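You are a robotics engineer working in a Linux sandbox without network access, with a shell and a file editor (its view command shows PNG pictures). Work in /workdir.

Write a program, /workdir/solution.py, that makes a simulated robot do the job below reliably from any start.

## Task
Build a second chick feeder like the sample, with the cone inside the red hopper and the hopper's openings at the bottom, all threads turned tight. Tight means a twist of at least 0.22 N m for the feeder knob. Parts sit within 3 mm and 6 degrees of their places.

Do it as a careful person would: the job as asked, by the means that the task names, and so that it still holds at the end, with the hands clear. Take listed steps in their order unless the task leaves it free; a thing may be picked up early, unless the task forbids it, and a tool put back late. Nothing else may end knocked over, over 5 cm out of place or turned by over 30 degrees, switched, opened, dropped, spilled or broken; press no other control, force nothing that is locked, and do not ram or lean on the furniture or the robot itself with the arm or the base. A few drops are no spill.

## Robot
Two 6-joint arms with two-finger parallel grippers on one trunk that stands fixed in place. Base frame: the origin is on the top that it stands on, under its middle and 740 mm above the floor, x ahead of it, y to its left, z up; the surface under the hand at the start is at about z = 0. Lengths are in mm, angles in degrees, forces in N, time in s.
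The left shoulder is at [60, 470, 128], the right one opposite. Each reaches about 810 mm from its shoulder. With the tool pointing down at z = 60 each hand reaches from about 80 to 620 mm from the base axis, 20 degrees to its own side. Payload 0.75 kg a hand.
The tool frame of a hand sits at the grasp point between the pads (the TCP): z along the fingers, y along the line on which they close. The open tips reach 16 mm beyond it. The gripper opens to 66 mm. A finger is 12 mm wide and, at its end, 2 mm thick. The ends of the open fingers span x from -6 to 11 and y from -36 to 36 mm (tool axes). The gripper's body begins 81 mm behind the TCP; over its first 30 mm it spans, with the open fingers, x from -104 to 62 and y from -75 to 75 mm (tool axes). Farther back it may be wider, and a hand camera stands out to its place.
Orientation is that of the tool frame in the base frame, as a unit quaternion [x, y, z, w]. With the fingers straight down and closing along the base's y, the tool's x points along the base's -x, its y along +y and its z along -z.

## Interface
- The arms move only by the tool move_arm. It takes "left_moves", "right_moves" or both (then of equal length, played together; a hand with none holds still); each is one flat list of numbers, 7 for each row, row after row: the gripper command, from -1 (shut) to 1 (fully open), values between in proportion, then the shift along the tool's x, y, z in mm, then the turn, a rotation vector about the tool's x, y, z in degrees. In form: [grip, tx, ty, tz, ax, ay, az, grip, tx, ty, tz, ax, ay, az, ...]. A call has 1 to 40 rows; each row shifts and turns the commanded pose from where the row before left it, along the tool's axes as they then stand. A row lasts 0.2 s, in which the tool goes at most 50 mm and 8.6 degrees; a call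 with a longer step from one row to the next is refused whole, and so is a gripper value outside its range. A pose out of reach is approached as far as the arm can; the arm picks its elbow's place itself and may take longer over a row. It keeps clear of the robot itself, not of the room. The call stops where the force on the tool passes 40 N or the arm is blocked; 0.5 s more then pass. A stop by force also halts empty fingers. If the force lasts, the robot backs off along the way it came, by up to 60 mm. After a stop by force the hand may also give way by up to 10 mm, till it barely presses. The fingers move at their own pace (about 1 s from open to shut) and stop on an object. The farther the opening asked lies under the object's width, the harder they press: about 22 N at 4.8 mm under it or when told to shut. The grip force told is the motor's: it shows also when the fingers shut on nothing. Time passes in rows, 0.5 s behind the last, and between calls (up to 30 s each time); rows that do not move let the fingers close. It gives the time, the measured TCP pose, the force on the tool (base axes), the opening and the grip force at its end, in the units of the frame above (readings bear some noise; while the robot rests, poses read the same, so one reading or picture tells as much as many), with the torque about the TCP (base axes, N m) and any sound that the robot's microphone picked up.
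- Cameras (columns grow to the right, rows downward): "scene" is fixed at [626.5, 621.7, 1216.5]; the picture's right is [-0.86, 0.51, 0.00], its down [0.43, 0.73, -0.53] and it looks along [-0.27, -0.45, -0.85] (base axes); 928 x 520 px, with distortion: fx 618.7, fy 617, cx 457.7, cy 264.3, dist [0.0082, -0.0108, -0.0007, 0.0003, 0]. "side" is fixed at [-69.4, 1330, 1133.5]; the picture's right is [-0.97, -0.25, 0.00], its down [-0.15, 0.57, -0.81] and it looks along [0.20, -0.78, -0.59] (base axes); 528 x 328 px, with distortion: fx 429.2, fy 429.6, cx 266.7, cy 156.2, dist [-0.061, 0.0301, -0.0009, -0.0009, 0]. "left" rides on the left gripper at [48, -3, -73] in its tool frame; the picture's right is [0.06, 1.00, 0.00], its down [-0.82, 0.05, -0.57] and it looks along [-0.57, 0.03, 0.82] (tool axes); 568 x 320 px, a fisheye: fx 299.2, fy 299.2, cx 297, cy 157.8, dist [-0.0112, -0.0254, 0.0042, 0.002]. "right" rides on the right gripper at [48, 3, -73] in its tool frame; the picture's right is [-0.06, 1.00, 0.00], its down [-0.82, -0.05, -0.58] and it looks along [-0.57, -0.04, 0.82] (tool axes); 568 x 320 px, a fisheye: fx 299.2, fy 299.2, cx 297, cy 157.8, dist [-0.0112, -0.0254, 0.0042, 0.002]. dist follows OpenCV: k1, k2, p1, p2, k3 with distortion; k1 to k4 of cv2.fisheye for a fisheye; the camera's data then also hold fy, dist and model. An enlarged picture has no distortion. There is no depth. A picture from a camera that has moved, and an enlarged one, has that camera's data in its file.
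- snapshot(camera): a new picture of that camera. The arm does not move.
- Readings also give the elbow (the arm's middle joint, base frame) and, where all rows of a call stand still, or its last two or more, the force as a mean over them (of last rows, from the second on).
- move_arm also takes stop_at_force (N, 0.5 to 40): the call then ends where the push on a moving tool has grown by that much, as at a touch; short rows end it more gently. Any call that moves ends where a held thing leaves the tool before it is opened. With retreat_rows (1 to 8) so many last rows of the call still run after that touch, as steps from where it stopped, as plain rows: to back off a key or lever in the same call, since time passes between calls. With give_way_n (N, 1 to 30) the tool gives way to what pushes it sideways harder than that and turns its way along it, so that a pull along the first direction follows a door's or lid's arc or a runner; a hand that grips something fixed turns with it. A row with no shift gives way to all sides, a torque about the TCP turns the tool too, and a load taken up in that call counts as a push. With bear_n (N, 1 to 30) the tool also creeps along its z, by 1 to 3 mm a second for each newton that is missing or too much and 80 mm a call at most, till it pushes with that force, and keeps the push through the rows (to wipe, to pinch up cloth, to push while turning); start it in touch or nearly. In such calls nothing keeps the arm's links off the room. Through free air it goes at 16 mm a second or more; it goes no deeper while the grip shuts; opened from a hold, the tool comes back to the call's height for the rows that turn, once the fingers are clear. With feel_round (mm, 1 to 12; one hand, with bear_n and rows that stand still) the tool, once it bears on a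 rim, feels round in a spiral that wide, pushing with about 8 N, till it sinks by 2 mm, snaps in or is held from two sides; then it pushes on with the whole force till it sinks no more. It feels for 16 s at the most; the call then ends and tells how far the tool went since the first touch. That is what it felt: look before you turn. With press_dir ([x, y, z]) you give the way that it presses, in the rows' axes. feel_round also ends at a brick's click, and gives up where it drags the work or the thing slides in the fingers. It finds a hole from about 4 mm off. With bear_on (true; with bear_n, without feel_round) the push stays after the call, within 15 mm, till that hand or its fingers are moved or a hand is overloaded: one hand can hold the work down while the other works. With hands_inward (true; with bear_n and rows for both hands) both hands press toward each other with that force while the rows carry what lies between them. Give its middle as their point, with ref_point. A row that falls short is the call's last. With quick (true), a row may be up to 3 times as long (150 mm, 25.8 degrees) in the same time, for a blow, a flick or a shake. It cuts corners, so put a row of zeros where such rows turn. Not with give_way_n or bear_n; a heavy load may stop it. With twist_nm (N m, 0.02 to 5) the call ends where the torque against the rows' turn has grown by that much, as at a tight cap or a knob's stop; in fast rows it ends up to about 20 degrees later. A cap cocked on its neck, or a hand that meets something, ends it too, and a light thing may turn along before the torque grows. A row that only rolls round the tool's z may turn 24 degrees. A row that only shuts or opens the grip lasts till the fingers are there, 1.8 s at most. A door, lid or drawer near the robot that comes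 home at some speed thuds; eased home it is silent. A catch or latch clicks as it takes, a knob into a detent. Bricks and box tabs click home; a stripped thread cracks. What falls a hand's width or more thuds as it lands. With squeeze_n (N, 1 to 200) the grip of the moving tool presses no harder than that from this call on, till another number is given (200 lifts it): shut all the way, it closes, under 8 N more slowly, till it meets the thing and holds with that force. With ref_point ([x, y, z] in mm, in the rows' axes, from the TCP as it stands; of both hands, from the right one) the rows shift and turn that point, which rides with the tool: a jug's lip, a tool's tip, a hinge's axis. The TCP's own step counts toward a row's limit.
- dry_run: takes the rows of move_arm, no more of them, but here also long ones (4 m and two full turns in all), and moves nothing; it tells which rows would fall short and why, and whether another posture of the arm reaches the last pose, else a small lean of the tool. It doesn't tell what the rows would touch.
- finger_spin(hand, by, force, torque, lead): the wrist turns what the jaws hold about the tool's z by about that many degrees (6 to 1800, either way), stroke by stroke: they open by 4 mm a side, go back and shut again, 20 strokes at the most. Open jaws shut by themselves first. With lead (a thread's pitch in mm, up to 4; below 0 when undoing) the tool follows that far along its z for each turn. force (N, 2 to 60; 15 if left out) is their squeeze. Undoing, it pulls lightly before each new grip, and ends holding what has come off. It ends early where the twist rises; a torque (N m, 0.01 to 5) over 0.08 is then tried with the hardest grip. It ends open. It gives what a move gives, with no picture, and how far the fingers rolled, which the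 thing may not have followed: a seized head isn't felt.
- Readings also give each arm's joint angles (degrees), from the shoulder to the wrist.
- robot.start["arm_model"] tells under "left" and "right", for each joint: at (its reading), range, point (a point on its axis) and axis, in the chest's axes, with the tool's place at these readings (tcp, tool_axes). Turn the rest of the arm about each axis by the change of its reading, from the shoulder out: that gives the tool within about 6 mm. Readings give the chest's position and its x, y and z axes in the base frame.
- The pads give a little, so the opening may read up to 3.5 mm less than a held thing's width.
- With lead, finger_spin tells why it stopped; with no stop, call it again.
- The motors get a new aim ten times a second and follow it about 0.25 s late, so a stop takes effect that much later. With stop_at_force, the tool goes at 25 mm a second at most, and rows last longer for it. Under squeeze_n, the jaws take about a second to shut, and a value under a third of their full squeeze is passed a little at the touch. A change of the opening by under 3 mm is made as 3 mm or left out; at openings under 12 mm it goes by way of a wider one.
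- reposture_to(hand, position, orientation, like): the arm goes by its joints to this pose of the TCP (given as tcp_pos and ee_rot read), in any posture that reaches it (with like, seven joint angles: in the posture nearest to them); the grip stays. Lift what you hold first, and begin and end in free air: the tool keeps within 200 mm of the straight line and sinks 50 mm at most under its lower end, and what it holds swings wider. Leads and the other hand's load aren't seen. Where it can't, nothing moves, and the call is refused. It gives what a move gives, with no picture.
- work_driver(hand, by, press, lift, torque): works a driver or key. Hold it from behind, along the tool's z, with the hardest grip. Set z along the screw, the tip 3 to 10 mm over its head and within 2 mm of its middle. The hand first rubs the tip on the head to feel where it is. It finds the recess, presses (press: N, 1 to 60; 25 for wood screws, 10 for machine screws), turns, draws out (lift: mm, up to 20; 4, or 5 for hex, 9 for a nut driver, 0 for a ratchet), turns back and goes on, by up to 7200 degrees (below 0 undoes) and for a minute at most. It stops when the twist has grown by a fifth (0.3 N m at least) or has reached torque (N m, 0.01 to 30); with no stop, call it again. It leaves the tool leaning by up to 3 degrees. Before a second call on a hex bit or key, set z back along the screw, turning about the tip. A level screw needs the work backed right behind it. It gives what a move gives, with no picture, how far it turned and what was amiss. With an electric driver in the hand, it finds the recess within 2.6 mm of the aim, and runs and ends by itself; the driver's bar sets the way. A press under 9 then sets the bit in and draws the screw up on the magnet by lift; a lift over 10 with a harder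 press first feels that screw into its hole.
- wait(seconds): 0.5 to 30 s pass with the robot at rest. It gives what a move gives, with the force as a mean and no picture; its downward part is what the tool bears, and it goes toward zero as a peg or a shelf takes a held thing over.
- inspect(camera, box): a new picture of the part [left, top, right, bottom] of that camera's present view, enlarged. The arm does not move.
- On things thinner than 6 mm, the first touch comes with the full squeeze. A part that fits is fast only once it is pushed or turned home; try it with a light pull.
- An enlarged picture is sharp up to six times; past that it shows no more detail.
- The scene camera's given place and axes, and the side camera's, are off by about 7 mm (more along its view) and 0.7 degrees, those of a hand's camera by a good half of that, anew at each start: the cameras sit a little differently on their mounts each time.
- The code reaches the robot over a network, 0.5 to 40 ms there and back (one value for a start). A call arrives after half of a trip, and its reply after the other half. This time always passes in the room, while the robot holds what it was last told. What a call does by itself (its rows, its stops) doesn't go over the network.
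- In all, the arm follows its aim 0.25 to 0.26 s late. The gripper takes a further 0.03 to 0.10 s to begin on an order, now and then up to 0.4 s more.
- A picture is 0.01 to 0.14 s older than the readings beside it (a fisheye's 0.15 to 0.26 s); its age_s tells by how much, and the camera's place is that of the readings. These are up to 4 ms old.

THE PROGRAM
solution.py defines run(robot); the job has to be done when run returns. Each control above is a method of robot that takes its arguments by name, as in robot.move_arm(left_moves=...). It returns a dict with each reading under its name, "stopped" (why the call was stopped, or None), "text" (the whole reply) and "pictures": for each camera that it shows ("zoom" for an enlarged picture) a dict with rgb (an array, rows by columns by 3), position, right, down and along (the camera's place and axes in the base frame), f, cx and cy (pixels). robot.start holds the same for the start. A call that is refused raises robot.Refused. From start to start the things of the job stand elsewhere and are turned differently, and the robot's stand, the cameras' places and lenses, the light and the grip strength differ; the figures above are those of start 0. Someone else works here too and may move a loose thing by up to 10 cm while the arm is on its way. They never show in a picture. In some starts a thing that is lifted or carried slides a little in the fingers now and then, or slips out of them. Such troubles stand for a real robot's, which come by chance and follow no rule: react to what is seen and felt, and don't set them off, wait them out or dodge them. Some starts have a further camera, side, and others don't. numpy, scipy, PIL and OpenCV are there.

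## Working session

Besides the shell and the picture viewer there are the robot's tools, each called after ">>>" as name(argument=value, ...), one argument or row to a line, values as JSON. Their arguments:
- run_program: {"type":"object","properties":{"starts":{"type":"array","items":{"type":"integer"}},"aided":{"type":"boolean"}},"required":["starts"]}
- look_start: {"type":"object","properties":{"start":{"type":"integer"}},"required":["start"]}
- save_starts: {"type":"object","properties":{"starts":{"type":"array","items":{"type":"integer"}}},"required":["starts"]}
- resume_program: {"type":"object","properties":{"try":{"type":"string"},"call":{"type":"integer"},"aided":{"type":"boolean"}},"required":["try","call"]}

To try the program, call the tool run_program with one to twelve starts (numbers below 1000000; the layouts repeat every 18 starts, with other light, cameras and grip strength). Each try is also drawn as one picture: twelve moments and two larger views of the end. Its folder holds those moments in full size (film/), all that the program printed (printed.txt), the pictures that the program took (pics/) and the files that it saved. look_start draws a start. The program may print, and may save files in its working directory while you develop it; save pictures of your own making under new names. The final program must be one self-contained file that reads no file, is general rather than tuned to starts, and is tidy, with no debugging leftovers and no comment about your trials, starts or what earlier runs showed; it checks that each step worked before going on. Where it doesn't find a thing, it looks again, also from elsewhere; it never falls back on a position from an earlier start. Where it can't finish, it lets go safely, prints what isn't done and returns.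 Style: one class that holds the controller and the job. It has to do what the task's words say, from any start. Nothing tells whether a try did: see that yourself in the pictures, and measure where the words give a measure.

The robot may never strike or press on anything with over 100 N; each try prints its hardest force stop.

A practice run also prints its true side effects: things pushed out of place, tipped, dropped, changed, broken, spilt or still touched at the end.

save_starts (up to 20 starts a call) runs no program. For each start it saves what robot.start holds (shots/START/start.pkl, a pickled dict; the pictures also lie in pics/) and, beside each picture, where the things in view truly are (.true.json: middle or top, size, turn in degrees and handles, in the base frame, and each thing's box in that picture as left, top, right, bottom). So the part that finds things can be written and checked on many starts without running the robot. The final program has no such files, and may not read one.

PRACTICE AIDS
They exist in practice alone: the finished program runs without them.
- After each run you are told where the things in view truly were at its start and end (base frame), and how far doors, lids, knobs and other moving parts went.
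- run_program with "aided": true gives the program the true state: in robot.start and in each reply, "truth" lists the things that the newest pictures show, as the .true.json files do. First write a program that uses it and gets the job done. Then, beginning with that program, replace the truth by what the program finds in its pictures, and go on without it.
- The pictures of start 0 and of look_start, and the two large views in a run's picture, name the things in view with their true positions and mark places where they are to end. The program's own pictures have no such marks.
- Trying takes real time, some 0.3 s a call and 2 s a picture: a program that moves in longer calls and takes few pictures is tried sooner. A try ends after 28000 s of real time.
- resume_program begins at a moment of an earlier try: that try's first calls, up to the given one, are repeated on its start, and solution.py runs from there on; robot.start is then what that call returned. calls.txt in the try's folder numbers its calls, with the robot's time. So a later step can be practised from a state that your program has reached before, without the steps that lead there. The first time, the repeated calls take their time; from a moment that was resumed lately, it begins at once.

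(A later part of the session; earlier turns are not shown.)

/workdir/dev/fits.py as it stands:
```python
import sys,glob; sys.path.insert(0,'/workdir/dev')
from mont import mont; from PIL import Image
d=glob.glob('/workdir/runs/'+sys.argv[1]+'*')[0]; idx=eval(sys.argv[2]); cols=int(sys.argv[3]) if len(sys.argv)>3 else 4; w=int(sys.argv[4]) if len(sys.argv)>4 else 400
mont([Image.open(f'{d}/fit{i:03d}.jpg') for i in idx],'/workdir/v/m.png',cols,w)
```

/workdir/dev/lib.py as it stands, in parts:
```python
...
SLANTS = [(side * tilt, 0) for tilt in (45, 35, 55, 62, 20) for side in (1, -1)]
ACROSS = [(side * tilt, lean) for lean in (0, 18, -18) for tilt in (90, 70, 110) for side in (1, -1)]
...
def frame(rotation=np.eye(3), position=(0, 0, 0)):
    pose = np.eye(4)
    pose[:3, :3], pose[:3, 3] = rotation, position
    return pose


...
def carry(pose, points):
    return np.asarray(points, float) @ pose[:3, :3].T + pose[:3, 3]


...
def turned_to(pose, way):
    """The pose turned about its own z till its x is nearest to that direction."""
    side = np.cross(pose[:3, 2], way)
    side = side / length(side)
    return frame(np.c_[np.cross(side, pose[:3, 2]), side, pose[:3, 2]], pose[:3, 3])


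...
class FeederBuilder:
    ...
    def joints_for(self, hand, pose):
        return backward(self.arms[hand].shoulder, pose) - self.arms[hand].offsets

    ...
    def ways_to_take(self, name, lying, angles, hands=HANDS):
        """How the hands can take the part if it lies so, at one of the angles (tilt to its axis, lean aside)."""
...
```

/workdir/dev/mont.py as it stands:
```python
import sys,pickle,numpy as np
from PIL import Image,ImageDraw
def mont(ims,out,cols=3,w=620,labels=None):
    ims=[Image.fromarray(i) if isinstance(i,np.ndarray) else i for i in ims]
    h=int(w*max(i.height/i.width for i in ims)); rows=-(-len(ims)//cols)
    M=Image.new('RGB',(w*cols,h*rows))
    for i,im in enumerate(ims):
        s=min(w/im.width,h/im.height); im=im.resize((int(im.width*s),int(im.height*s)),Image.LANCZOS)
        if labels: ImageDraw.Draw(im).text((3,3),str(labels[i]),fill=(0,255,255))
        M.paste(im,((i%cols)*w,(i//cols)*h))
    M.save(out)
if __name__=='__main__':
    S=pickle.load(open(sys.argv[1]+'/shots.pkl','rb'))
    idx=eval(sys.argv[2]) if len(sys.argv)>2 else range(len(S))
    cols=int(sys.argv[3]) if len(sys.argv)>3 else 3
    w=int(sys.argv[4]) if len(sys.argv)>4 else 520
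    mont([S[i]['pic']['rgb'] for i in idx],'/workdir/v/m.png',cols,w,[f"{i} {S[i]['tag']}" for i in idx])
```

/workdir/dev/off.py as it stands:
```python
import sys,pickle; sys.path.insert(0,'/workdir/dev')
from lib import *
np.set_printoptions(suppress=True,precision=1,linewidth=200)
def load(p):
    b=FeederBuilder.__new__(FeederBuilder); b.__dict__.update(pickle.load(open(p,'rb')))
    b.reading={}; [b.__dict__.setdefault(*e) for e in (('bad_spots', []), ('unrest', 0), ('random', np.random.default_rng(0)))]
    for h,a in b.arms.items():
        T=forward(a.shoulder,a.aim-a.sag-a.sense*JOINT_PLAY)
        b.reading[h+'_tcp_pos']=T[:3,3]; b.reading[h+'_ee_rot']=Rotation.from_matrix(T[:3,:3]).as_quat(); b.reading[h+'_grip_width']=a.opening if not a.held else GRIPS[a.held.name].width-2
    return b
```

>>> run_program(
  starts=[1,2,4,6,7,9,10,11,13,14,16,17],
  aided=true,
)

```text
start 1: the program ran to its end; ended at 994 s after 596 calls; force stops 0; side effects: none; picture: runs/046_start1/film.png
truly, at the start (base frame, mm): feeder dish middle [247.0, 113.0, 83.0], turned -127.0 degrees; guard bar middle [313.0, 425.0, 51.0], turned -90.0 degrees; guard bar middle [313.0, 375.0, 51.0], turned -90.0 degrees; guard bar middle [313.0, 325.0, 51.0], turned -90.0 degrees; guard bar middle [313.0, 275.0, 51.0], turned -90.0 degrees; guard bar middle [257.0, 400.0, 51.0], turned -90.0 degrees; guard bar middle [257.0, 350.0, 51.0], turned -90.0 degrees; guard bar middle [257.0, 300.0, 51.0], turned -90.0 degrees; spreader cone middle [430.0, 322.0, 24.0], turned -44.0 degrees; guard ring middle [209.0, -243.0, 6.0], turned 146.0 degrees; hopper tube middle [376.0, 411.0, 63.0], turned 65.0 degrees; hopper lid middle [560.0, -150.0, 12.0], turned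 -58.0 degrees; feeder knob middle [325.0, -52.0, 16.0], turned -149.0 degrees; sample feeder middle [620.0, 240.0, 91.0], turned -80.0 degrees; sample sign middle [610.0, 10.0, 30.0], turned -94.0 degrees
truly, at the end (base frame, mm): feeder dish middle [247.0, 113.0, 83.0], turned -127.0 degrees; guard bar middle [206.0, 58.0, 59.0], turned -165.0 degrees; guard bar middle [178.0, 110.0, 59.0], turned -143.0 degrees; guard bar middle [260.0, 181.0, 59.0], turned -101.0 degrees; guard bar middle [202.0, 166.0, 59.0], turned -117.0 degrees; guard bar middle [264.0, 46.0, 59.0], turned -76.0 degrees; guard bar middle [310.0, 85.0, 59.0], turned -88.0 degrees; guard bar middle [308.0, 145.0, 59.0], turned -58.0 degrees; spreader cone middle [248.0, 113.0, 34.0], turned 146.0 degrees; guard ring middle [247.0, 112.0, 96.0], turned 130.0 degrees; hopper tube middle [249.0, 113.0, 73.0], turned 13.0 degrees; hopper lid middle [198.0, 143.0, 114.0], turned 154.0 degrees; feeder knob middle [325.0, -52.0, 16.0], turned -149.0 degrees
Setback: the cone isn't between the fingers any more.
Setback: the ring isn't between the fingers any more.
Setback: the lid isn't between the fingers any more.
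Not done. Still to fit: lid, knob.

start 2: the program ran to its end; ended at 1319 s after 811 calls; force stops 0; side effects: none; picture: runs/046_start2/film.png
truly, at the start (base frame, mm): feeder dish middle [315.0, 35.0, 83.0], turned -158.0 degrees; guard bar middle [313.0, 325.0, 51.0], turned -90.0 degrees; guard bar middle [313.0, 275.0, 51.0], turned -90.0 degrees; guard bar middle [313.0, 225.0, 51.0], turned -90.0 degrees; guard bar middle [313.0, 175.0, 51.0], turned -90.0 degrees; guard bar middle [257.0, 300.0, 51.0], turned -90.0 degrees; guard bar middle [257.0, 250.0, 51.0], turned -90.0 degrees; guard bar middle [257.0, 200.0, 51.0], turned -90.0 degrees; spreader cone middle [437.0, 209.0, 24.0], turned -30.0 degrees; guard ring middle [340.0, -353.0, 6.0], turned -91.0 degrees; hopper tube middle [136.0, 163.0, 63.0], turned -101.0 degrees; hopper lid middle [299.0, -159.0, 12.0], turned 77.0 degrees; feeder knob middle [439.0, -139.0, 16.0], turned 159.0 degrees; sample feeder middle [620.0, 140.0, 91.0], turned -80.0 degrees; sample sign middle [610.0, -90.0, 30.0], turned -94.0 degrees
truly, at the end (base frame, mm): feeder dish middle [322.0, 60.0, 83.0], turned -119.0 degrees; guard bar middle [348.0, -4.0, 59.0], turned -37.0 degrees; guard bar middle [288.0, -1.0, 59.0], turned -121.0 degrees; guard bar middle [253.0, 48.0, 59.0], turned -56.0 degrees; guard bar middle [270.0, 105.0, 59.0], turned -54.0 degrees; guard bar middle [388.0, 40.0, 59.0], turned -95.0 degrees; guard bar middle [378.0, 100.0, 59.0], turned -30.0 degrees; guard bar middle [325.0, 129.0, 59.0], turned -95.0 degrees; spreader cone middle [321.0, 60.0, 34.0], turned -118.0 degrees; guard ring middle [321.0, 60.0, 96.0], turned -16.0 degrees; hopper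 tube middle [321.0, 59.0, 72.0], turned -46.0 degrees; hopper lid middle [322.0, 60.0, 139.0], turned 153.0 degrees; feeder knob middle [322.0, 60.0, 166.0], turned 123.0 degrees
Setback: the cone isn't between the fingers any more.
Setback: the cone isn't between the fingers any more.
Setback: the cone isn't between the fingers any more.
Setback: the ring isn't between the fingers any more.
Setback: the lid isn't between the fingers any more.
Setback: the knob isn't between the fingers any more.
The feeder is built and its knob is tight.

start 4: the program ran to its end; ended at 1517 s after 856 calls; force stops 0; side effects: none; picture: runs/046_start4/film.png
truly, at the start (base frame, mm): feeder dish middle [213.0, -11.0, 83.0], turned -45.0 degrees; guard bar middle [263.0, 325.0, 51.0], turned -90.0 degrees; guard bar middle [263.0, 275.0, 51.0], turned -90.0 degrees; guard bar middle [263.0, 225.0, 51.0], turned -90.0 degrees; guard bar middle [263.0, 175.0, 51.0], turned -90.0 degrees; guard bar middle [207.0, 300.0, 51.0], turned -90.0 degrees; guard bar middle [207.0, 250.0, 51.0], turned -90.0 degrees; guard bar middle [207.0, 200.0, 51.0], turned -90.0 degrees; spreader cone middle [372.0, 177.0, 24.0], turned 70.0 degrees; guard ring middle [254.0, -295.0, 6.0], turned -90.0 degrees; hopper tube middle [421.0, 333.0, 63.0], turned 12.0 degrees; hopper lid middle [456.0, -158.0, 12.0], turned 166.0 degrees; feeder knob middle [409.0, 16.0, 16.0], turned -31.0 degrees; sample feeder middle [570.0, 140.0, 91.0], turned -80.0 degrees; sample sign middle [560.0, -90.0, 30.0], turned -94.0 degrees
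truly, at the end (base frame, mm): feeder dish middle [213.0, -12.0, 83.0], turned -45.0 degrees; guard bar middle [262.0, -60.0, 59.0], turned -106.0 degrees; guard bar middle [282.0, -4.0, 59.0], turned -66.0 degrees; guard bar middle [250.0, 47.0, 59.0], turned -120.0 degrees; guard bar middle [191.0, 53.0, 59.0], turned -107.0 degrees; guard bar middle [206.0, -81.0, 59.0], turned -113.0 degrees; guard bar middle [155.0, -49.0, 59.0], turned -143.0 degrees; guard bar middle [148.0, 11.0, 59.0], turned -79.0 degrees; spreader cone middle [300.0, 38.0, 16.0], turned -136.0 degrees; guard ring middle [214.0, -13.0, 96.0], turned -45.0 degrees; hopper tube middle [215.0, -13.0, 73.0], turned -40.0 degrees; hopper lid middle [171.0, -3.0, 128.0], turned -72.0 degrees; feeder knob middle [409.0, 16.0, 16.0], turned -31.0 degrees; oyster shell tin middle [648.0, 323.0, 593.0], turned -80.0 degrees
Setback: the cone isn't between the fingers any more.
Setback: no hand can get at the fallen cone.
Setback: no hand can get at the fallen cone.
Setback: no hand can get at the fallen cone.
Setback: no hand can get at the fallen cone.
SKIP cone
Setback: the ring isn't between the fingers any more.
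Setback: the lid isn't between the fingers any more.
Setback: no hand can get at the fallen lid.
Setback: no hand can get at the fallen lid.
Setback: the lid isn't where it was.
Not done. Still to fit: lid, knob.

start 6: the program ran to its end; ended at 1410 s after 871 calls; force stops 0; side effects: none; picture: runs/046_start6/film.png
truly, at the start (base frame, mm): feeder dish middle [227.0, 48.0, 83.0], turned -88.0 degrees; guard bar middle [313.0, 425.0, 51.0], turned -90.0 degrees; guard bar middle [313.0, 375.0, 51.0], turned -90.0 degrees; guard bar middle [313.0, 325.0, 51.0], turned -90.0 degrees; guard bar middle [313.0, 275.0, 51.0], turned -90.0 degrees; guard bar middle [257.0, 400.0, 51.0], turned -90.0 degrees; guard bar middle [257.0, 350.0, 51.0], turned -90.0 degrees; guard bar middle [257.0, 300.0, 51.0], turned -90.0 degrees; spreader cone middle [418.0, 226.0, 24.0], turned -173.0 degrees; guard ring middle [411.0, -294.0, 6.0], turned 19.0 degrees; hopper tube middle [137.0, 331.0, 63.0], turned 161.0 degrees; hopper lid middle [415.0, 68.0, 12.0], turned -77.0 degrees; feeder knob middle [523.0, 20.0, 16.0], turned -76.0 degrees; sample sign middle [610.0, 10.0, 30.0], turned -94.0 degrees; sample feeder middle [620.0, 240.0, 91.0], turned -80.0 degrees
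truly, at the end (base frame, mm): feeder dish middle [235.0, 53.0, 83.0], turned -135.0 degrees; guard bar middle [166.0, 60.0, 59.0], turned 171.0 degrees; guard bar middle [198.0, 111.0, 59.0], turned -131.0 degrees; guard bar middle [299.0, 76.0, 59.0], turned -155.0 degrees; guard bar middle [257.0, 119.0, 59.0], turned -172.0 degrees; guard bar middle [187.0, 4.0, 59.0], turned -130.0 degrees; guard bar middle [243.0, -15.0, 59.0], turned -146.0 degrees; guard bar middle [294.0, 17.0, 59.0], turned -113.0 degrees; spreader cone middle [234.0, 53.0, 34.0], turned 178.0 degrees; guard ring middle [235.0, 53.0, 96.0], turned 122.0 degrees; hopper tube middle [234.0, 52.0, 72.0], turned 108.0 degrees; hopper lid middle [234.0, 52.0, 139.0], turned -117.0 degrees; feeder knob middle [235.0, 53.0, 166.0], turned 44.0 degrees
Setback: the cone isn't between the fingers any more.
Setback: the ring isn't between the fingers any more.
Setback: the lid isn't where it was.
Setback: the lid isn't between the fingers any more.
Setback: the knob isn't between the fingers any more.
Setback: the fingers didn't get round the knob.
The feeder is built and its knob is tight.

start 7: the program ran to its end; ended at 1372 s after 858 calls; force stops 0; side effects: none; picture: runs/046_start7/film.png
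truly, at the start (base frame, mm): feeder dish middle [359.0, 39.0, 83.0], turned -66.0 degrees; guard bar middle [313.0, 375.0, 51.0], turned -90.0 degrees; guard bar middle [313.0, 325.0, 51.0], turned -90.0 degrees; guard bar middle [313.0, 275.0, 51.0], turned -90.0 degrees; guard bar middle [313.0, 225.0, 51.0], turned -90.0 degrees; guard bar middle [257.0, 350.0, 51.0], turned -90.0 degrees; guard bar middle [257.0, 300.0, 51.0], turned -90.0 degrees; guard bar middle [257.0, 250.0, 51.0], turned -90.0 degrees; spreader cone middle [408.0, 203.0, 24.0], turned 2.0 degrees; guard ring middle [294.0, -259.0, 6.0], turned 142.0 degrees; hopper tube middle [407.0, 362.0, 63.0], turned -98.0 degrees; hopper lid middle [594.0, -230.0, 12.0], turned -130.0 degrees; feeder knob middle [528.0, 51.0, 16.0], turned 100.0 degrees; sample sign middle [610.0, -40.0, 30.0], turned -94.0 degrees; sample feeder middle [620.0, 190.0, 91.0], turned -80.0 degrees
truly, at the end (base frame, mm): feeder dish middle [329.0, 83.0, 83.0], turned 127.0 degrees; guard bar middle [346.0, 150.0, 59.0], turned 81.0 degrees; guard bar middle [284.0, 30.0, 59.0], turned 159.0 degrees; guard bar middle [342.0, 15.0, 59.0], turned 103.0 degrees; guard bar middle [390.0, 51.0, 59.0], turned 92.0 degrees; guard bar middle [287.0, 138.0, 59.0], turned 138.0 degrees; guard bar middle [260.0, 85.0, 59.0], turned 110.0 degrees; guard bar middle [392.0, 110.0, 59.0], turned 134.0 degrees; spreader cone middle [412.0, 140.0, 16.0], turned 23.0 degrees; guard ring middle [330.0, 82.0, 96.0], turned 24.0 degrees; hopper tube middle [329.0, 82.0, 72.0], turned 59.0 degrees; hopper lid middle [328.0, 82.0, 139.0], turned 47.0 degrees; feeder knob middle [329.0, 83.0, 166.0], turned 104.0 degrees
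Setback: the cone isn't between the fingers any more.
Setback: no hand can get at the fallen cone.
Setback: no hand can get at the fallen cone.
Setback: no hand can get at the fallen cone.
Setback: no hand can get at the fallen cone.
SKIP cone
Setback: the ring isn't between the fingers any more.
Setback: the lid isn't between the fingers any more.
Setback: the knob isn't between the fingers any more.
The feeder is built and its knob is tight.

start 9: the program ran to its end; ended at 1537 s after 910 calls; force stops 3, the hardest at 46 N; side effects: newfeeder hopper is still touched; picture: runs/046_start9/film.png
truly, at the start (base frame, mm): feeder dish middle [381.0, 58.0, 83.0], turned -179.0 degrees; guard bar middle [313.0, 375.0, 51.0], turned -90.0 degrees; guard bar middle [313.0, 325.0, 51.0], turned -90.0 degrees; guard bar middle [313.0, 275.0, 51.0], turned -90.0 degrees; guard bar middle [313.0, 225.0, 51.0], turned -90.0 degrees; guard bar middle [257.0, 350.0, 51.0], turned -90.0 degrees; guard bar middle [257.0, 300.0, 51.0], turned -90.0 degrees; guard bar middle [257.0, 250.0, 51.0], turned -90.0 degrees; spreader cone middle [417.0, 208.0, 24.0], turned 85.0 degrees; guard ring middle [259.0, -184.0, 6.0], turned -7.0 degrees; hopper tube middle [406.0, 315.0, 63.0], turned -87.0 degrees; hopper lid middle [228.0, 137.0, 12.0], turned 25.0 degrees; feeder knob middle [504.0, -63.0, 16.0], turned -93.0 degrees; sample sign middle [610.0, -40.0, 30.0], turned -94.0 degrees; sample feeder middle [620.0, 190.0, 91.0], turned -80.0 degrees
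truly, at the end (base frame, mm): feeder dish middle [199.0, -10.0, 83.0], turned 161.0 degrees; guard bar middle [140.0, -47.0, 59.0], turned -137.0 degrees; guard bar middle [268.0, -1.0, 59.0], turned -49.0 degrees; guard bar middle [235.0, 49.0, 59.0], turned -134.0 degrees; guard bar middle [175.0, 54.0, 59.0], turned -121.0 degrees; guard bar middle [195.0, -76.0, 60.0], turned -84.0 degrees; guard bar middle [249.0, -58.0, 59.0], turned -124.0 degrees; guard bar middle [133.0, 14.0, 59.0], turned -82.0 degrees; spreader cone middle [199.0, -9.0, 34.0], turned 61.0 degrees; guard ring middle [202.0, -11.0, 107.0], turned 9.0 degrees; hopper tube middle [248.0, -432.0, 277.0], turned 112.0 degrees; hopper lid middle [228.0, 137.0, 12.0], turned 25.0 degrees; feeder knob middle [504.0, -63.0, 16.0], turned -93.0 degrees
Setback: the cone isn't between the fingers any more.
Setback: the bar isn't seen on its seat.
Setback: the ring isn't between the fingers any more.
Setback: the tube isn't between the fingers any more.
Setback: the fingers didn't get round the tube.
Setback: the tube isn't where it was.
Setback: the tube isn't where it was.
Setback: the dish isn't where it was.
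Setback: the dish can't be found.
Setback: the dish can't be found.
Setback: the dish can't be found.
ndy_places(hand, held.name)
  File "solution.py", line 1526, in handy_places
    costs = [max(0, self.distance(self.worker(), spot) - 470) + max(0, self.distance(hand, spot) - 560)
                                  ~~~~~~~~~~~^^
  File "solution.py", line 1514, in worker
    return self.nearest_first(self.things["dish"][:3, 3])[0]
                              ~~~~~~~~~~~^^^^^^^^
KeyError: 'dish'

start 10: the program ran to its end; ended at 1255 s after 853 calls; force stops 0; side effects: none; picture: runs/046_start10/film.png
truly, at the start (base frame, mm): feeder dish middle [279.0, -79.0, 83.0], turned 8.0 degrees; guard bar middle [313.0, 275.0, 51.0], turned -90.0 degrees; guard bar middle [313.0, 225.0, 51.0], turned -90.0 degrees; guard bar middle [313.0, 175.0, 51.0], turned -90.0 degrees; guard bar middle [313.0, 125.0, 51.0], turned -90.0 degrees; guard bar middle [257.0, 250.0, 51.0], turned -90.0 degrees; guard bar middle [257.0, 200.0, 51.0], turned -90.0 degrees; guard bar middle [257.0, 150.0, 51.0], turned -90.0 degrees; spreader cone middle [475.0, 105.0, 24.0], turned 21.0 degrees; guard ring middle [240.0, -311.0, 6.0], turned -141.0 degrees; hopper tube middle [441.0, 199.0, 63.0], turned 117.0 degrees; hopper lid middle [447.0, -383.0, 12.0], turned 161.0 degrees; feeder knob middle [481.0, -138.0, 16.0], turned -81.0 degrees; sample feeder middle [620.0, 90.0, 91.0], turned -80.0 degrees; sample sign middle [610.0, -140.0, 30.0], turned -94.0 degrees
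truly, at the end (base frame, mm): feeder dish middle [185.0, -25.0, 83.0], turned 29.0 degrees; guard bar middle [144.0, -81.0, 59.0], turned -115.0 degrees; guard bar middle [115.0, -28.0, 59.0], turned -76.0 degrees; guard bar middle [138.0, 27.0, 59.0], turned -104.0 degrees; guard bar middle [203.0, -91.0, 59.0], turned -86.0 degrees; guard bar middle [248.0, -51.0, 59.0], turned -170.0 degrees; guard bar middle [245.0, 8.0, 59.0], turned -163.0 degrees; guard bar middle [196.0, 44.0, 59.0], turned -89.0 degrees; spreader cone middle [156.0, -18.0, 30.0], turned -103.0 degrees; guard ring middle [183.0, -24.0, 96.0], turned -23.0 degrees; hopper tube middle [182.0, -25.0, 94.0], turned 122.0 degrees; hopper lid middle [447.0, -383.0, 12.0], turned 161.0 degrees; feeder knob middle [481.0, -138.0, 16.0], turned -81.0 degrees
Setback: the cone isn't between the fingers any more.
SKIP cone
Setback: the ring isn't between the fingers any more.
Setback: the tube isn't seen on its seat.
Setback: the tube isn't seen on its seat.
Setback: the tube isn't seen on its seat.
Setback: the tube isn't seen on its seat.
Not done. Still to fit: tube, lid, knob.

start 11: the program ran to its end; ended at 1589 s after 923 calls; force stops 0; side effects: none; picture: runs/046_start11/film.png
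truly, at the start (base frame, mm): feeder dish middle [276.0, 35.0, 83.0], turned 8.0 degrees; guard bar middle [313.0, 325.0, 51.0], turned -90.0 degrees; guard bar middle [313.0, 275.0, 51.0], turned -90.0 degrees; guard bar middle [313.0, 225.0, 51.0], turned -90.0 degrees; guard bar middle [313.0, 175.0, 51.0], turned -90.0 degrees; guard bar middle [257.0, 300.0, 51.0], turned -90.0 degrees; guard bar middle [257.0, 250.0, 51.0], turned -90.0 degrees; guard bar middle [257.0, 200.0, 51.0], turned -90.0 degrees; spreader cone middle [435.0, 246.0, 24.0], turned -178.0 degrees; guard ring middle [179.0, -248.0, 6.0], turned 166.0 degrees; hopper tube middle [96.0, 228.0, 63.0], turned 173.0 degrees; hopper lid middle [435.0, -22.0, 12.0], turned -96.0 degrees; feeder knob middle [329.0, -313.0, 16.0], turned 163.0 degrees; sample sign middle [610.0, -90.0, 30.0], turned -94.0 degrees; sample feeder middle [620.0, 140.0, 91.0], turned -80.0 degrees
truly, at the end (base frame, mm): feeder dish middle [271.0, 46.0, 83.0], turned 133.0 degrees; guard bar middle [330.0, 80.0, 59.0], turned 27.0 degrees; guard bar middle [334.0, 20.0, 59.0], turned -28.0 degrees; guard bar middle [291.0, -20.0, 59.0], turned 38.0 degrees; guard bar middle [231.0, -11.0, 59.0], turned 23.0 degrees; guard bar middle [281.0, 114.0, 59.0], turned 19.0 degrees; guard bar middle [224.0, 96.0, 59.0], turned 70.0 degrees; guard bar middle [201.0, 41.0, 59.0], turned 5.0 degrees; spreader cone middle [271.0, 46.0, 34.0], turned 154.0 degrees; guard ring middle [270.0, 46.0, 96.0], turned -73.0 degrees; hopper tube middle [271.0, 45.0, 72.0], turned -42.0 degrees; hopper lid middle [271.0, 46.0, 139.0], turned -10.0 degrees; feeder knob middle [271.0, 46.0, 166.0], turned 93.0 degrees
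Setback: the cone isn't where it was.
Setback: the cone isn't between the fingers any more.
Setback: the cone isn't between the fingers any more.
Setback: the ring isn't between the fingers any more.
Setback: the lid isn't between the fingers any more.
Setback: the knob isn't between the fingers any more.
Setback: the knob isn't between the fingers any more.
The feeder is built and its knob is tight.

start 13: the program ran to its end; ended at 1266 s after 859 calls; force stops 0; side effects: none; picture: runs/046_start13/film.png
truly, at the start (base frame, mm): feeder dish middle [98.0, -186.0, 83.0], turned -71.0 degrees; guard bar middle [263.0, 175.0, 51.0], turned -90.0 degrees; guard bar middle [263.0, 125.0, 51.0], turned -90.0 degrees; guard bar middle [263.0, 75.0, 51.0], turned -90.0 degrees; guard bar middle [263.0, 25.0, 51.0], turned -90.0 degrees; guard bar middle [207.0, 150.0, 51.0], turned -90.0 degrees; guard bar middle [207.0, 100.0, 51.0], turned -90.0 degrees; guard bar middle [207.0, 50.0, 51.0], turned -90.0 degrees; spreader cone middle [409.0, 41.0, 24.0], turned 169.0 degrees; guard ring middle [341.0, -537.0, 6.0], turned -19.0 degrees; hopper tube middle [347.0, 196.0, 63.0], turned 133.0 degrees; hopper lid middle [287.0, -89.0, 12.0], turned 100.0 degrees; feeder knob middle [341.0, -255.0, 16.0], turned 102.0 degrees; sample sign middle [560.0, -240.0, 30.0], turned -94.0 degrees
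truly, at the end (base frame, mm): feeder dish middle [157.0, -106.0, 83.0], turned -76.0 degrees; guard bar middle [112.0, -54.0, 59.0], turned -81.0 degrees; guard bar middle [170.0, -39.0, 59.0], turned -110.0 degrees; guard bar middle [219.0, -135.0, 59.0], turned -42.0 degrees; guard bar middle [172.0, -173.0, 59.0], turned -88.0 degrees; guard bar middle [217.0, -75.0, 59.0], turned -120.0 degrees; guard bar middle [87.0, -108.0, 59.0], turned -100.0 degrees; guard bar middle [114.0, -161.0, 59.0], turned -72.0 degrees; spreader cone middle [132.0, -113.0, 34.0], turned -111.0 degrees; guard ring middle [154.0, -107.0, 96.0], turned 129.0 degrees; hopper tube middle [150.0, -108.0, 78.0], turned 169.0 degrees; hopper lid middle [287.0, -89.0, 12.0], turned 100.0 degrees; feeder knob middle [341.0, -255.0, 16.0], turned 102.0 degrees; sample sign middle [560.0, -240.0, 30.0], turned -94.0 degrees
Setback: the cone isn't between the fingers any more.
Setback: no hand can get at the fallen cone.
SKIP cone
Setback: the ring isn't between the fingers any more.
Setback: the tube isn't seen on its seat.
Setback: the tube isn't seen on its seat.
Setback: the tube isn't seen on its seat.
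Setback: the tube isn't seen on its seat.
Not done. Still to fit: tube, lid, knob.

start 14: the program ran to its end; ended at 1293 s after 810 calls; force stops 0; side effects: none; picture: runs/046_start14/film.png
truly, at the start (base frame, mm): feeder dish middle [217.0, 8.0, 83.0], turned -17.0 degrees; guard bar middle [313.0, 425.0, 51.0], turned -90.0 degrees; guard bar middle [313.0, 375.0, 51.0], turned -90.0 degrees; guard bar middle [313.0, 325.0, 51.0], turned -90.0 degrees; guard bar middle [313.0, 275.0, 51.0], turned -90.0 degrees; guard bar middle [257.0, 400.0, 51.0], turned -90.0 degrees; guard bar middle [257.0, 350.0, 51.0], turned -90.0 degrees; guard bar middle [257.0, 300.0, 51.0], turned -90.0 degrees; spreader cone middle [427.0, 229.0, 24.0], turned -145.0 degrees; guard ring middle [466.0, -274.0, 6.0], turned 72.0 degrees; hopper tube middle [436.0, 404.0, 63.0], turned 108.0 degrees; hopper lid middle [227.0, -180.0, 12.0], turned 116.0 degrees; feeder knob middle [456.0, -46.0, 16.0], turned -166.0 degrees; sample feeder middle [620.0, 240.0, 91.0], turned -80.0 degrees; sample sign middle [610.0, 10.0, 30.0], turned -94.0 degrees
truly, at the end (base frame, mm): feeder dish middle [210.0, 4.0, 83.0], turned -169.0 degrees; guard bar middle [143.0, -9.0, 59.0], turned 125.0 degrees; guard bar middle [179.0, -57.0, 59.0], turned 63.0 degrees; guard bar middle [277.0, -13.0, 59.0], turned 103.0 degrees; guard bar middle [238.0, -59.0, 59.0], turned 82.0 degrees; guard bar middle [158.0, 49.0, 59.0], turned 82.0 degrees; guard bar middle [212.0, 73.0, 59.0], turned 87.0 degrees; guard bar middle [266.0, 45.0, 59.0], turned 20.0 degrees; spreader cone middle [210.0, 4.0, 34.0], turned -125.0 degrees; guard ring middle [211.0, 4.0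, 96.0], turned -14.0 degrees; hopper tube middle [210.0, 4.0, 72.0], turned -103.0 degrees; hopper lid middle [211.0, 4.0, 139.0], turned 122.0 degrees; feeder knob middle [210.0, 4.0, 166.0], turned 147.0 degrees
Setback: the cone isn't between the fingers any more.
Setback: the ring isn't between the fingers any more.
Setback: the lid isn't between the fingers any more.
Setback: the lid can't be set down there.
The feeder is built and its knob is tight.

start 16: the program ran to its end; ended at 1324 s after 857 calls; force stops 0; side effects: none; picture: runs/046_start16/film.png
truly, at the start (base frame, mm): feeder dish middle [169.0, -4.0, 83.0], turned 92.0 degrees; guard bar middle [313.0, 325.0, 51.0], turned -90.0 degrees; guard bar middle [313.0, 275.0, 51.0], turned -90.0 degrees; guard bar middle [313.0, 225.0, 51.0], turned -90.0 degrees; guard bar middle [313.0, 175.0, 51.0], turned -90.0 degrees; guard bar middle [257.0, 300.0, 51.0], turned -90.0 degrees; guard bar middle [257.0, 250.0, 51.0], turned -90.0 degrees; guard bar middle [257.0, 200.0, 51.0], turned -90.0 degrees; spreader cone middle [429.0, 199.0, 24.0], turned 152.0 degrees; guard ring middle [180.0, -264.0, 6.0], turned -131.0 degrees; hopper tube middle [415.0, 300.0, 63.0], turned 178.0 degrees; hopper lid middle [453.0, -250.0, 12.0], turned -12.0 degrees; feeder knob middle [534.0, -71.0, 16.0], turned 26.0 degrees; sample feeder middle [620.0, 140.0, 91.0], turned -80.0 degrees; sample sign middle [610.0, -90.0, 30.0], turned -94.0 degrees
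truly, at the end (base frame, mm): feeder dish middle [169.0, -3.0, 83.0], turned 93.0 degrees; guard bar middle [142.0, -64.0, 59.0], turned -124.0 degrees; guard bar middle [102.0, -19.0, 59.0], turned -41.0 degrees; guard bar middle [112.0, 40.0, 59.0], turned -93.0 degrees; guard bar middle [165.0, 69.0, 60.0], turned -120.0 degrees; guard bar middle [211.0, -68.0, 64.0], turned -95.0 degrees; guard bar middle [236.0, -11.0, 60.0], turned -67.0 degrees; guard bar middle [220.0, 46.0, 60.0], turned -150.0 degrees; spreader cone middle [176.0, 23.0, 34.0], turned 54.0 degrees; guard ring middle [168.0, 4.0, 99.0], turned -163.0 degrees; hopper tube middle [169.0, 8.0, 76.0], turned 151.0 degrees; hopper lid middle [453.0, -250.0, 12.0], turned -12.0 degrees; feeder knob middle [534.0, -71.0, 16.0], turned 26.0 degrees
Setback: the cone isn't between the fingers any more.
SKIP cone
Setback: the ring isn't between the fingers any more.
Setback: the ring isn't seen on its seat.
Setback: the tube isn't seen on its seat.
Setback: the tube isn't seen on its seat.
Setback: the tube isn't where it was.
Setback: the fingers didn't get round the tube.
Setback: no hand can get at the fallen tube.
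Setback: the tube isn't where it was.
Setback: the fingers didn't close on the tube.
Setback: the tube isn't where it was.
Not done. Still to fit: tube, lid, knob.

start 17: the program ran to its end; ended at 1500 s after 912 calls; force stops 0; side effects: none; picture: runs/046_start17/film.png
truly, at the start (base frame, mm): feeder dish middle [298.0, -1.0, 83.0], turned -178.0 degrees; guard bar middle [263.0, 375.0, 51.0], turned -90.0 degrees; guard bar middle [263.0, 325.0, 51.0], turned -90.0 degrees; guard bar middle [263.0, 275.0, 51.0], turned -90.0 degrees; guard bar middle [263.0, 225.0, 51.0], turned -90.0 degrees; guard bar middle [207.0, 350.0, 51.0], turned -90.0 degrees; guard bar middle [207.0, 300.0, 51.0], turned -90.0 degrees; guard bar middle [207.0, 250.0, 51.0], turned -90.0 degrees; spreader cone middle [384.0, 210.0, 24.0], turned -145.0 degrees; guard ring middle [149.0, -273.0, 6.0], turned 144.0 degrees; hopper tube middle [399.0, 348.0, 63.0], turned 174.0 degrees; hopper lid middle [489.0, -231.0, 12.0], turned 140.0 degrees; feeder knob middle [477.0, 11.0, 16.0], turned -91.0 degrees; sample feeder middle [570.0, 190.0, 91.0], turned -80.0 degrees; sample sign middle [560.0, -40.0, 30.0], turned -94.0 degrees
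truly, at the end (base frame, mm): feeder dish middle [297.0, 47.0, 83.0], turned -73.0 degrees; guard bar middle [307.0, 115.0, 59.0], turned 13.0 degrees; guard bar middle [250.0, 97.0, 59.0], turned 68.0 degrees; guard bar middle [228.0, 42.0, 59.0], turned 1.0 degrees; guard bar middle [258.0, -11.0, 59.0], turned 0.0 degrees; guard bar middle [357.0, 81.0, 59.0], turned 38.0 degrees; guard bar middle [361.0, 21.0, 59.0], turned -9.0 degrees; guard bar middle [317.0, -19.0, 59.0], turned 46.0 degrees; spreader cone middle [297.0, 47.0, 34.0], turned 145.0 degrees; guard ring middle [297.0, 47.0, 96.0], turned -124.0 degrees; hopper tube middle [297.0, 47.0, 72.0], turned -124.0 degrees; hopper lid middle [297.0, 47.0, 139.0], turned -114.0 degrees; feeder knob middle [297.0, 47.0, 166.0], turned 25.0 degrees; oyster shell tin middle [648.0, 373.0, 593.0], turned -80.0 degrees
Setback: the cone isn't between the fingers any more.
Setback: the fingers didn't get round the cone.
Setback: the fingers didn't get round the cone.
Setback: the ring isn't between the fingers any more.
Setback: the lid isn't between the fingers any more.
Setback: the knob isn't between the fingers any more.
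The feeder is built and its knob is tight.
```

```bash
cd /workdir; cp -r src dev/src_046; grep -nE "DROP|RAISED install|STOPPED|is_seated False" runs/046_start9/log.txt | cut -c1-130 | head -16; n=$(grep -n "bar isn't seen" runs/046_start9/log.txt | head -1 | cut -d: -f1); sed -n "$((n-7)),$((n+8))p" runs/046_start9/log.txt | cut -c1-150; n=$(grep -n "DROP ring" runs/046_start9/log.txt | cut -d: -f1); echo; sed -n "$((n)),$((n+62))p" runs/046_start9/log.txt | grep -vE "advance" | cut -c1-150
```

```text
67:   DROP cone [207.4  -4.1 186.2] yaw -102.1 lean 0.3
69:   RAISED install the cone isn't between the fingers any more
76:   -> is_seated False
81:   -> is_seated False
157:   -> is_seated False
158:   RAISED install the bar isn't seen on its seat
307:   STOPPED move_arm stopped in row 8 (right hand): the held thing left the tool; the commanded pose is now the measured one
309:   RAISED install the ring isn't between the fingers any more
330:   DROP ring [ 272.3 -183.8    7.4] yaw -114.8 lean 0.2
331:   NOT DROPPED
361:   STOPPED move_arm stopped in row 8 (left hand): the held thing left the tool; the commanded pose is now the measured one
364:   RAISED install the tube isn't between the fingers any more
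390:   STOPPED move_arm stopped in row 7 (left hand): the force on the tool passed its limit at 42 N (the readings are from after 
393:   STOPPED move_arm stopped in row 3 (left hand): the force on the tool passed its limit at 46 N (the readings are from after 
398:   RAISED install the fingers didn't get round the tube
404:   STOPPED move_arm stopped in row 8 (left hand): the force on the tool passed its limit at 41 N (the readings are from after 
[290 t503] seat left [209. -76.  82.]
[290 t503] advance left [209. -76.  82.]  10
    -> -0.9 tool [208.1 -75.1  80.9] F [ 2.8 -9.9  1.4] w 14.4 part [207.7 -73.6  10.4] yaw -59.5 lean 0.1
    -> -0.9 tool [208.1 -75.1  80.9] F [ 2.8 -9.9  1.4] w 14.4 part [207.7 -73.6  10.4] yaw -59.5 lean 0.1
[297 t512] is_seated left bar [-15.  67.  12.]
   fit70 bar 0.19 n174 [208.8 -73.7  12.2] yaw 160.0 lean 2.0 d [1.5 1.9 0.9]
   -> is_seated False
   RAISED install the bar isn't seen on its seat
[298 t512] install bar [-15.  67.  12.]
[298 t512] find bar [-15.  67.  12.]
[298 t512] look_at_seat bar [-15.  67.  12.]
   fit71 cone+dish 0.85 n555 [214.4  -3.2  -0.3] yaw 160.1 lean 0.1 d [-2.7  2.5  0.1]
[301 t523] is_seated right bar [-15.  67.  12.]
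   fit72 bar 0.93 n179 [205.8 -71.7  11.6] yaw 160.1 lean 0.2 d [-0.1  0.1 -0.2]
[302 t523] install bar [-62.  30.  12.]
[302 t523] plan bar [263. -53.  12.]

   DROP ring [ 272.3 -183.8    7.4] yaw -114.8 lean 0.2
   NOT DROPPED
    -> None tool [ 216.9 -197.3   26.4] F [-0.2 -1.3  0.2] w 54.7 part [ 272.7 -183.     8.8] yaw -114.5 lean 0.6
[584 t926] mate right [ 0.  0. 90.]
   fit115 ring 0.90 n147 [ 17.4 -57.5  20.6] yaw 47.0 lean 129.4 d [ 6.1 -0.8  4. ]
[588 t938] watch right
   fit116 bar+cone+dish 0.72 n933 [216.3  -6.6  -0.8] yaw 160.9 lean 0.3 d [0.8 0.3 0.7]
   fit117 ring 0.87 n430 [218.7 -12.3 171.6] yaw -96.0 lean 0.9 d [ 1.3 -2.1 -2.4]
[593 t944] watch right
   fit118 bar+cone+dish 0.71 n661 [216.2  -6.5  -0.6] yaw 161.0 lean 0.4 d [-0.1  0.1  0.2]
   fit119 ring 0.81 n464 [217.3  -8.3 118.6] yaw -96.4 lean 0.4 d [ 0.   0.3 -0. ]
    -> -1.0 tool [163.7 -34.9 132.7] F [ 0.   0.7 -0.5] w 54.7 part [215.   -6.7 105.4] yaw -96.6 lean 0.2
    -> 0.6 tool [162.7 -35.1 127.2] F [ 0.7  1.1 -0.2] w 54.7 part [214.   -6.6 100. ] yaw -96.3 lean 0.2
[602 t951] seat right [165. -36. 117.]
    -> 0.4 tool [164.6 -33.5 116.8] F [ 0.3 -0.6  6.7] w 54.7 part [215.8  -4.5  89.9] yaw -96.4 lean 0.8
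    -> 0.4 tool [164.6 -33.5 116.8] F [ 0.3 -0.6  6.7] w 54.7 part [215.8  -4.5  89.9] yaw -96.4 lean 0.8
[611 t961] is_seated right ring [ 0.  0. 90.]
   fit120 ring 0.85 n196 [214.5  -4.5  91.5] yaw 160.2 lean 0.3 d [-1.5  2.6  2.1]
[612 t961] install tube [ 0.  0. 10.]
[612 t961] plan tube [216.  -7.  10.]
   -> left tilt 30.0 aside 0.0 short 0 merit 17.11 head -24.53
[612 t961] pick left tube [411. 310.   0.] [ -4.   0. 116.]  32 0
   fit121 tube 0.86 n204 [411.9 310.7   1.2] yaw 157.0 lean 0.3 d [0.9 0.9 1. ]
   fit122 tube 0.86 n206 [412.5 310.6   1.7] yaw 155.9 lean 0.3 d [ 0.5 -0.1  0.5]
    -> -0.1 tool [408.3 311.8 117.3] F [-2.7  1.3 -0.3] w 65.7
    -> None tool [411.1 312.1 156. ] F [ 0.7  1.  -2.6] w 55.1 part [416.8 310.6  40.4] yaw -24.3 lean 0.9
[627 t983] mate left [ 0.  0. 10.]
   STOPPED move_arm stopped in row 8 (left hand): the held thing left the tool; the commanded pose is now the measured one
   TEXT 629 heard: thud
   RAISED mate the tube isn't between the fingers any more
   RAISED install the tube isn't between the fingers any more
[629 t992] install tube [ 0.  0. 10.]
[632 t997] find tube [ 0.  0. 10.]
[635 t1000] find_fallen left  tube
   anyhow123 tube 0s
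   anyhow124 tube 2s [276. 245.  51.] [275. 179.  50.] [320. 166.  27.]
   fit125 tube 0.45 n104 [209.2 245.4  51.2] yaw -49.2 lean 89.4 d [-4.1  0.9  0.8]
   fit126 tube 0.46 n149 [346.1 167.2  28.9] yaw 173.5 lean 73.3 d [11.9 -1.6 -3.2]
   fit127 tube 0.54 n94 [258.2 164.9  24.1] yaw 7.8 lean 89.4 d [ 0.9 -0.8 -2. ]
[642 t1012] find_fallen right  tube
   anyhow128 tube 0s
   anyhow129 tube 2s [300. 235.  45.] [300. 210.  45.] [373. 279.  23.]
   fit130 tube 0.62 n87 [299.7 170.2  45.2] yaw -114.0 lean 90.3 d [-0.  -2.5 -0.4]
   fit131 tube 0.56 n93 [299.3 148.2  45.6] yaw -29.6 lean 90.3 d [-0.1  0.7 -0.1]
   fit132 tube 0.47 n116 [373.2 218.2  21. ] yaw 72.6 lean 87.7 d [-0.4  2.1  0.4]
[648 t1025] find_fallen left  tube
   anyhow133 tube 0s [341.  61.  28.] [362.  55.  28.]
   fit134 tube 0.89 n235 [402.5  42.   27.4] yaw -115.6 lean 89.9 d [ 2.  -0.7 -0.3]
   fit135 tube 0.40 n239 [421.   35.3  25.7] yaw 103.2 lean 88.7 d [-0.1 -0.4 -0.7]
   -> find_fallen 0.89 [402.5  42.   27.4] yaw -115.6 lean 89.9
   reversed? False 0.012 -0.014 [402.5  42.   27.4] yaw -115.6 lean 89.9
   -> find False
[650 t1025] pick_fallen tube [216.  -7.  10.]
[650 t1025] lay_handy tube
[650 t1025] pick left tube [403.  42.  27.] [  9.   0. 108.] 
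   fit136 tube 0.83 n234 [405.8  42.   28.2] yaw -94.3 lean 90.1 d [ 3.3 -0.1  0.5]
   STOPPED move_arm stopped in row 7 (left hand): the force on the tool passed its limit at 42 N (the readings are from after the stop); the commanded
   fit137 tube 0.61 n229 [405.7  42.5  28.2] yaw -101.6 lean 90.0 d [-0.1  0.4  0.1]
```

```bash
cd /workdir && sed -n 388,412p runs/046_start9/log.txt | cut -c1-160; cat > dev/c7.py <<'E'
from off import *
b=load('/workdir/runs/046_start9/state_650.pkl')
lying=b.things['tube']; print(lying[:3,2], carry(lying,(0,0,108)), b.things['dish'][:3,3], b.things['sample'][:3,3])
for t in sorted(b.ways_to_take('tube',lying,ACROSS+SLANTS),key=lambda t:-t.merit)[:8]:
    T=turned_to(lying@t.turn,t.way)@t.grip
    print(t.hand,t.tilt,round(t.room,1),round(t.merit,1),T[:3,3],T[:3,2].round(2),T[:3,0].round(2),b.joints_for(t.hand,T),b.joints_for(t.hand,T@frame(position=(0,0,-68))))
E
cd dev; python3 c7.py; python3 fits.py 046_start9 "[134,136,137,138]" 4 400
```

```text
[650 t1025] pick left tube [403.  42.  27.] [  9.   0. 108.] 
   fit136 tube 0.83 n234 [405.8  42.   28.2] yaw -94.3 lean 90.1 d [ 3.3 -0.1  0.5]
   STOPPED move_arm stopped in row 7 (left hand): the force on the tool passed its limit at 42 N (the readings are from after the stop); the commanded pose is n
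   fit137 tube 0.61 n229 [405.7  42.5  28.2] yaw -101.6 lean 90.0 d [-0.1  0.4  0.1]
[656 t1035] advance left [303.  75.  37.]  8 
   STOPPED move_arm stopped in row 3 (left hand): the force on the tool passed its limit at 46 N (the readings are from after the stop); the commanded pose is n
    -> 73.4 tool [318.3  69.5 110.5] F [-0.7  1.7  4.7] w 66.1
   RAISED pick the fingers didn't get round the tube
   RAISED lay_handy the fingers didn't get round the tube
   RAISED pick_fallen the fingers didn't get round the tube
   RAISED install the fingers didn't get round the tube
[660 t1041] install tube [ 0.  0. 10.]
[660 t1041] pick_fallen tube [216.  -7.  10.]
[660 t1041] lay_handy tube
[660 t1041] pick left tube [406.  42.  28.] [ -9.   0. 108.] 
   fit138 tube 0.99 n100 [404.4  41.7  28.2] yaw -44.5 lean 90.7 d [-1.4 -0.9 -0.7]
   STOPPED move_arm stopped in row 8 (left hand): the force on the tool passed its limit at 41 N (the readings are from after the stop); the commanded pose is n
   fit139 tube 0.52 n103 [403.8  44.2  33. ] yaw -23.1 lean 93.6 d [-0.5  2.3  1.5]
   RAISED pick the tube isn't where it was
   RAISED lay_handy the tube isn't where it was
   RAISED pick_fallen the tube isn't where it was
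   RAISED install the tube isn't where it was
[666 t1054] install tube [ 0.  0. 10.]
[666 t1054] find tube [ 0.  0. 10.]
[668 t1060] find_fallen left  tube
[-1.   0.3  0. ] [299.4  74.3  27.6] [216.2  -6.5  -0.6] [624.4 183.3  -0.2]
left -90 -2.7 -2.8 [299.5  74.3  36.6] [-0.  0. -1.] [-0.9  0.3  0. ] [-60.7  50.9  77.1   6.2  65.6 -40.5] [-60.7  55.4  70.8   6.2  76.5 -40.5]
left 110 -1.8 -2.8 [303.2  75.8  35.7] [-0.4 -0.2 -0.9] [ 0.9 -0.4 -0.3] [-49.7  45.   71.7 -19.7  76.3 162.9] [-46.4  47.3  63.2 -18.3  87.3 161.1]
left 90 -3.2 -3.2 [299.5  74.3  36.6] [-0.  0. -1.] [ 0.9 -0.3 -0. ] [-60.7  50.9  77.1   6.2  65.6 139.5] [-60.7  55.4  70.8   6.2  76.5 139.5]
left -110 -3.9 -5.1 [303.2  75.8  35.7] [-0.4 -0.2 -0.9] [-0.9  0.4  0.3] [-49.7  45.   71.7 -19.7  76.3 -17.1] [-46.4  47.3  63.2 -18.3  87.3 -18.9]
```

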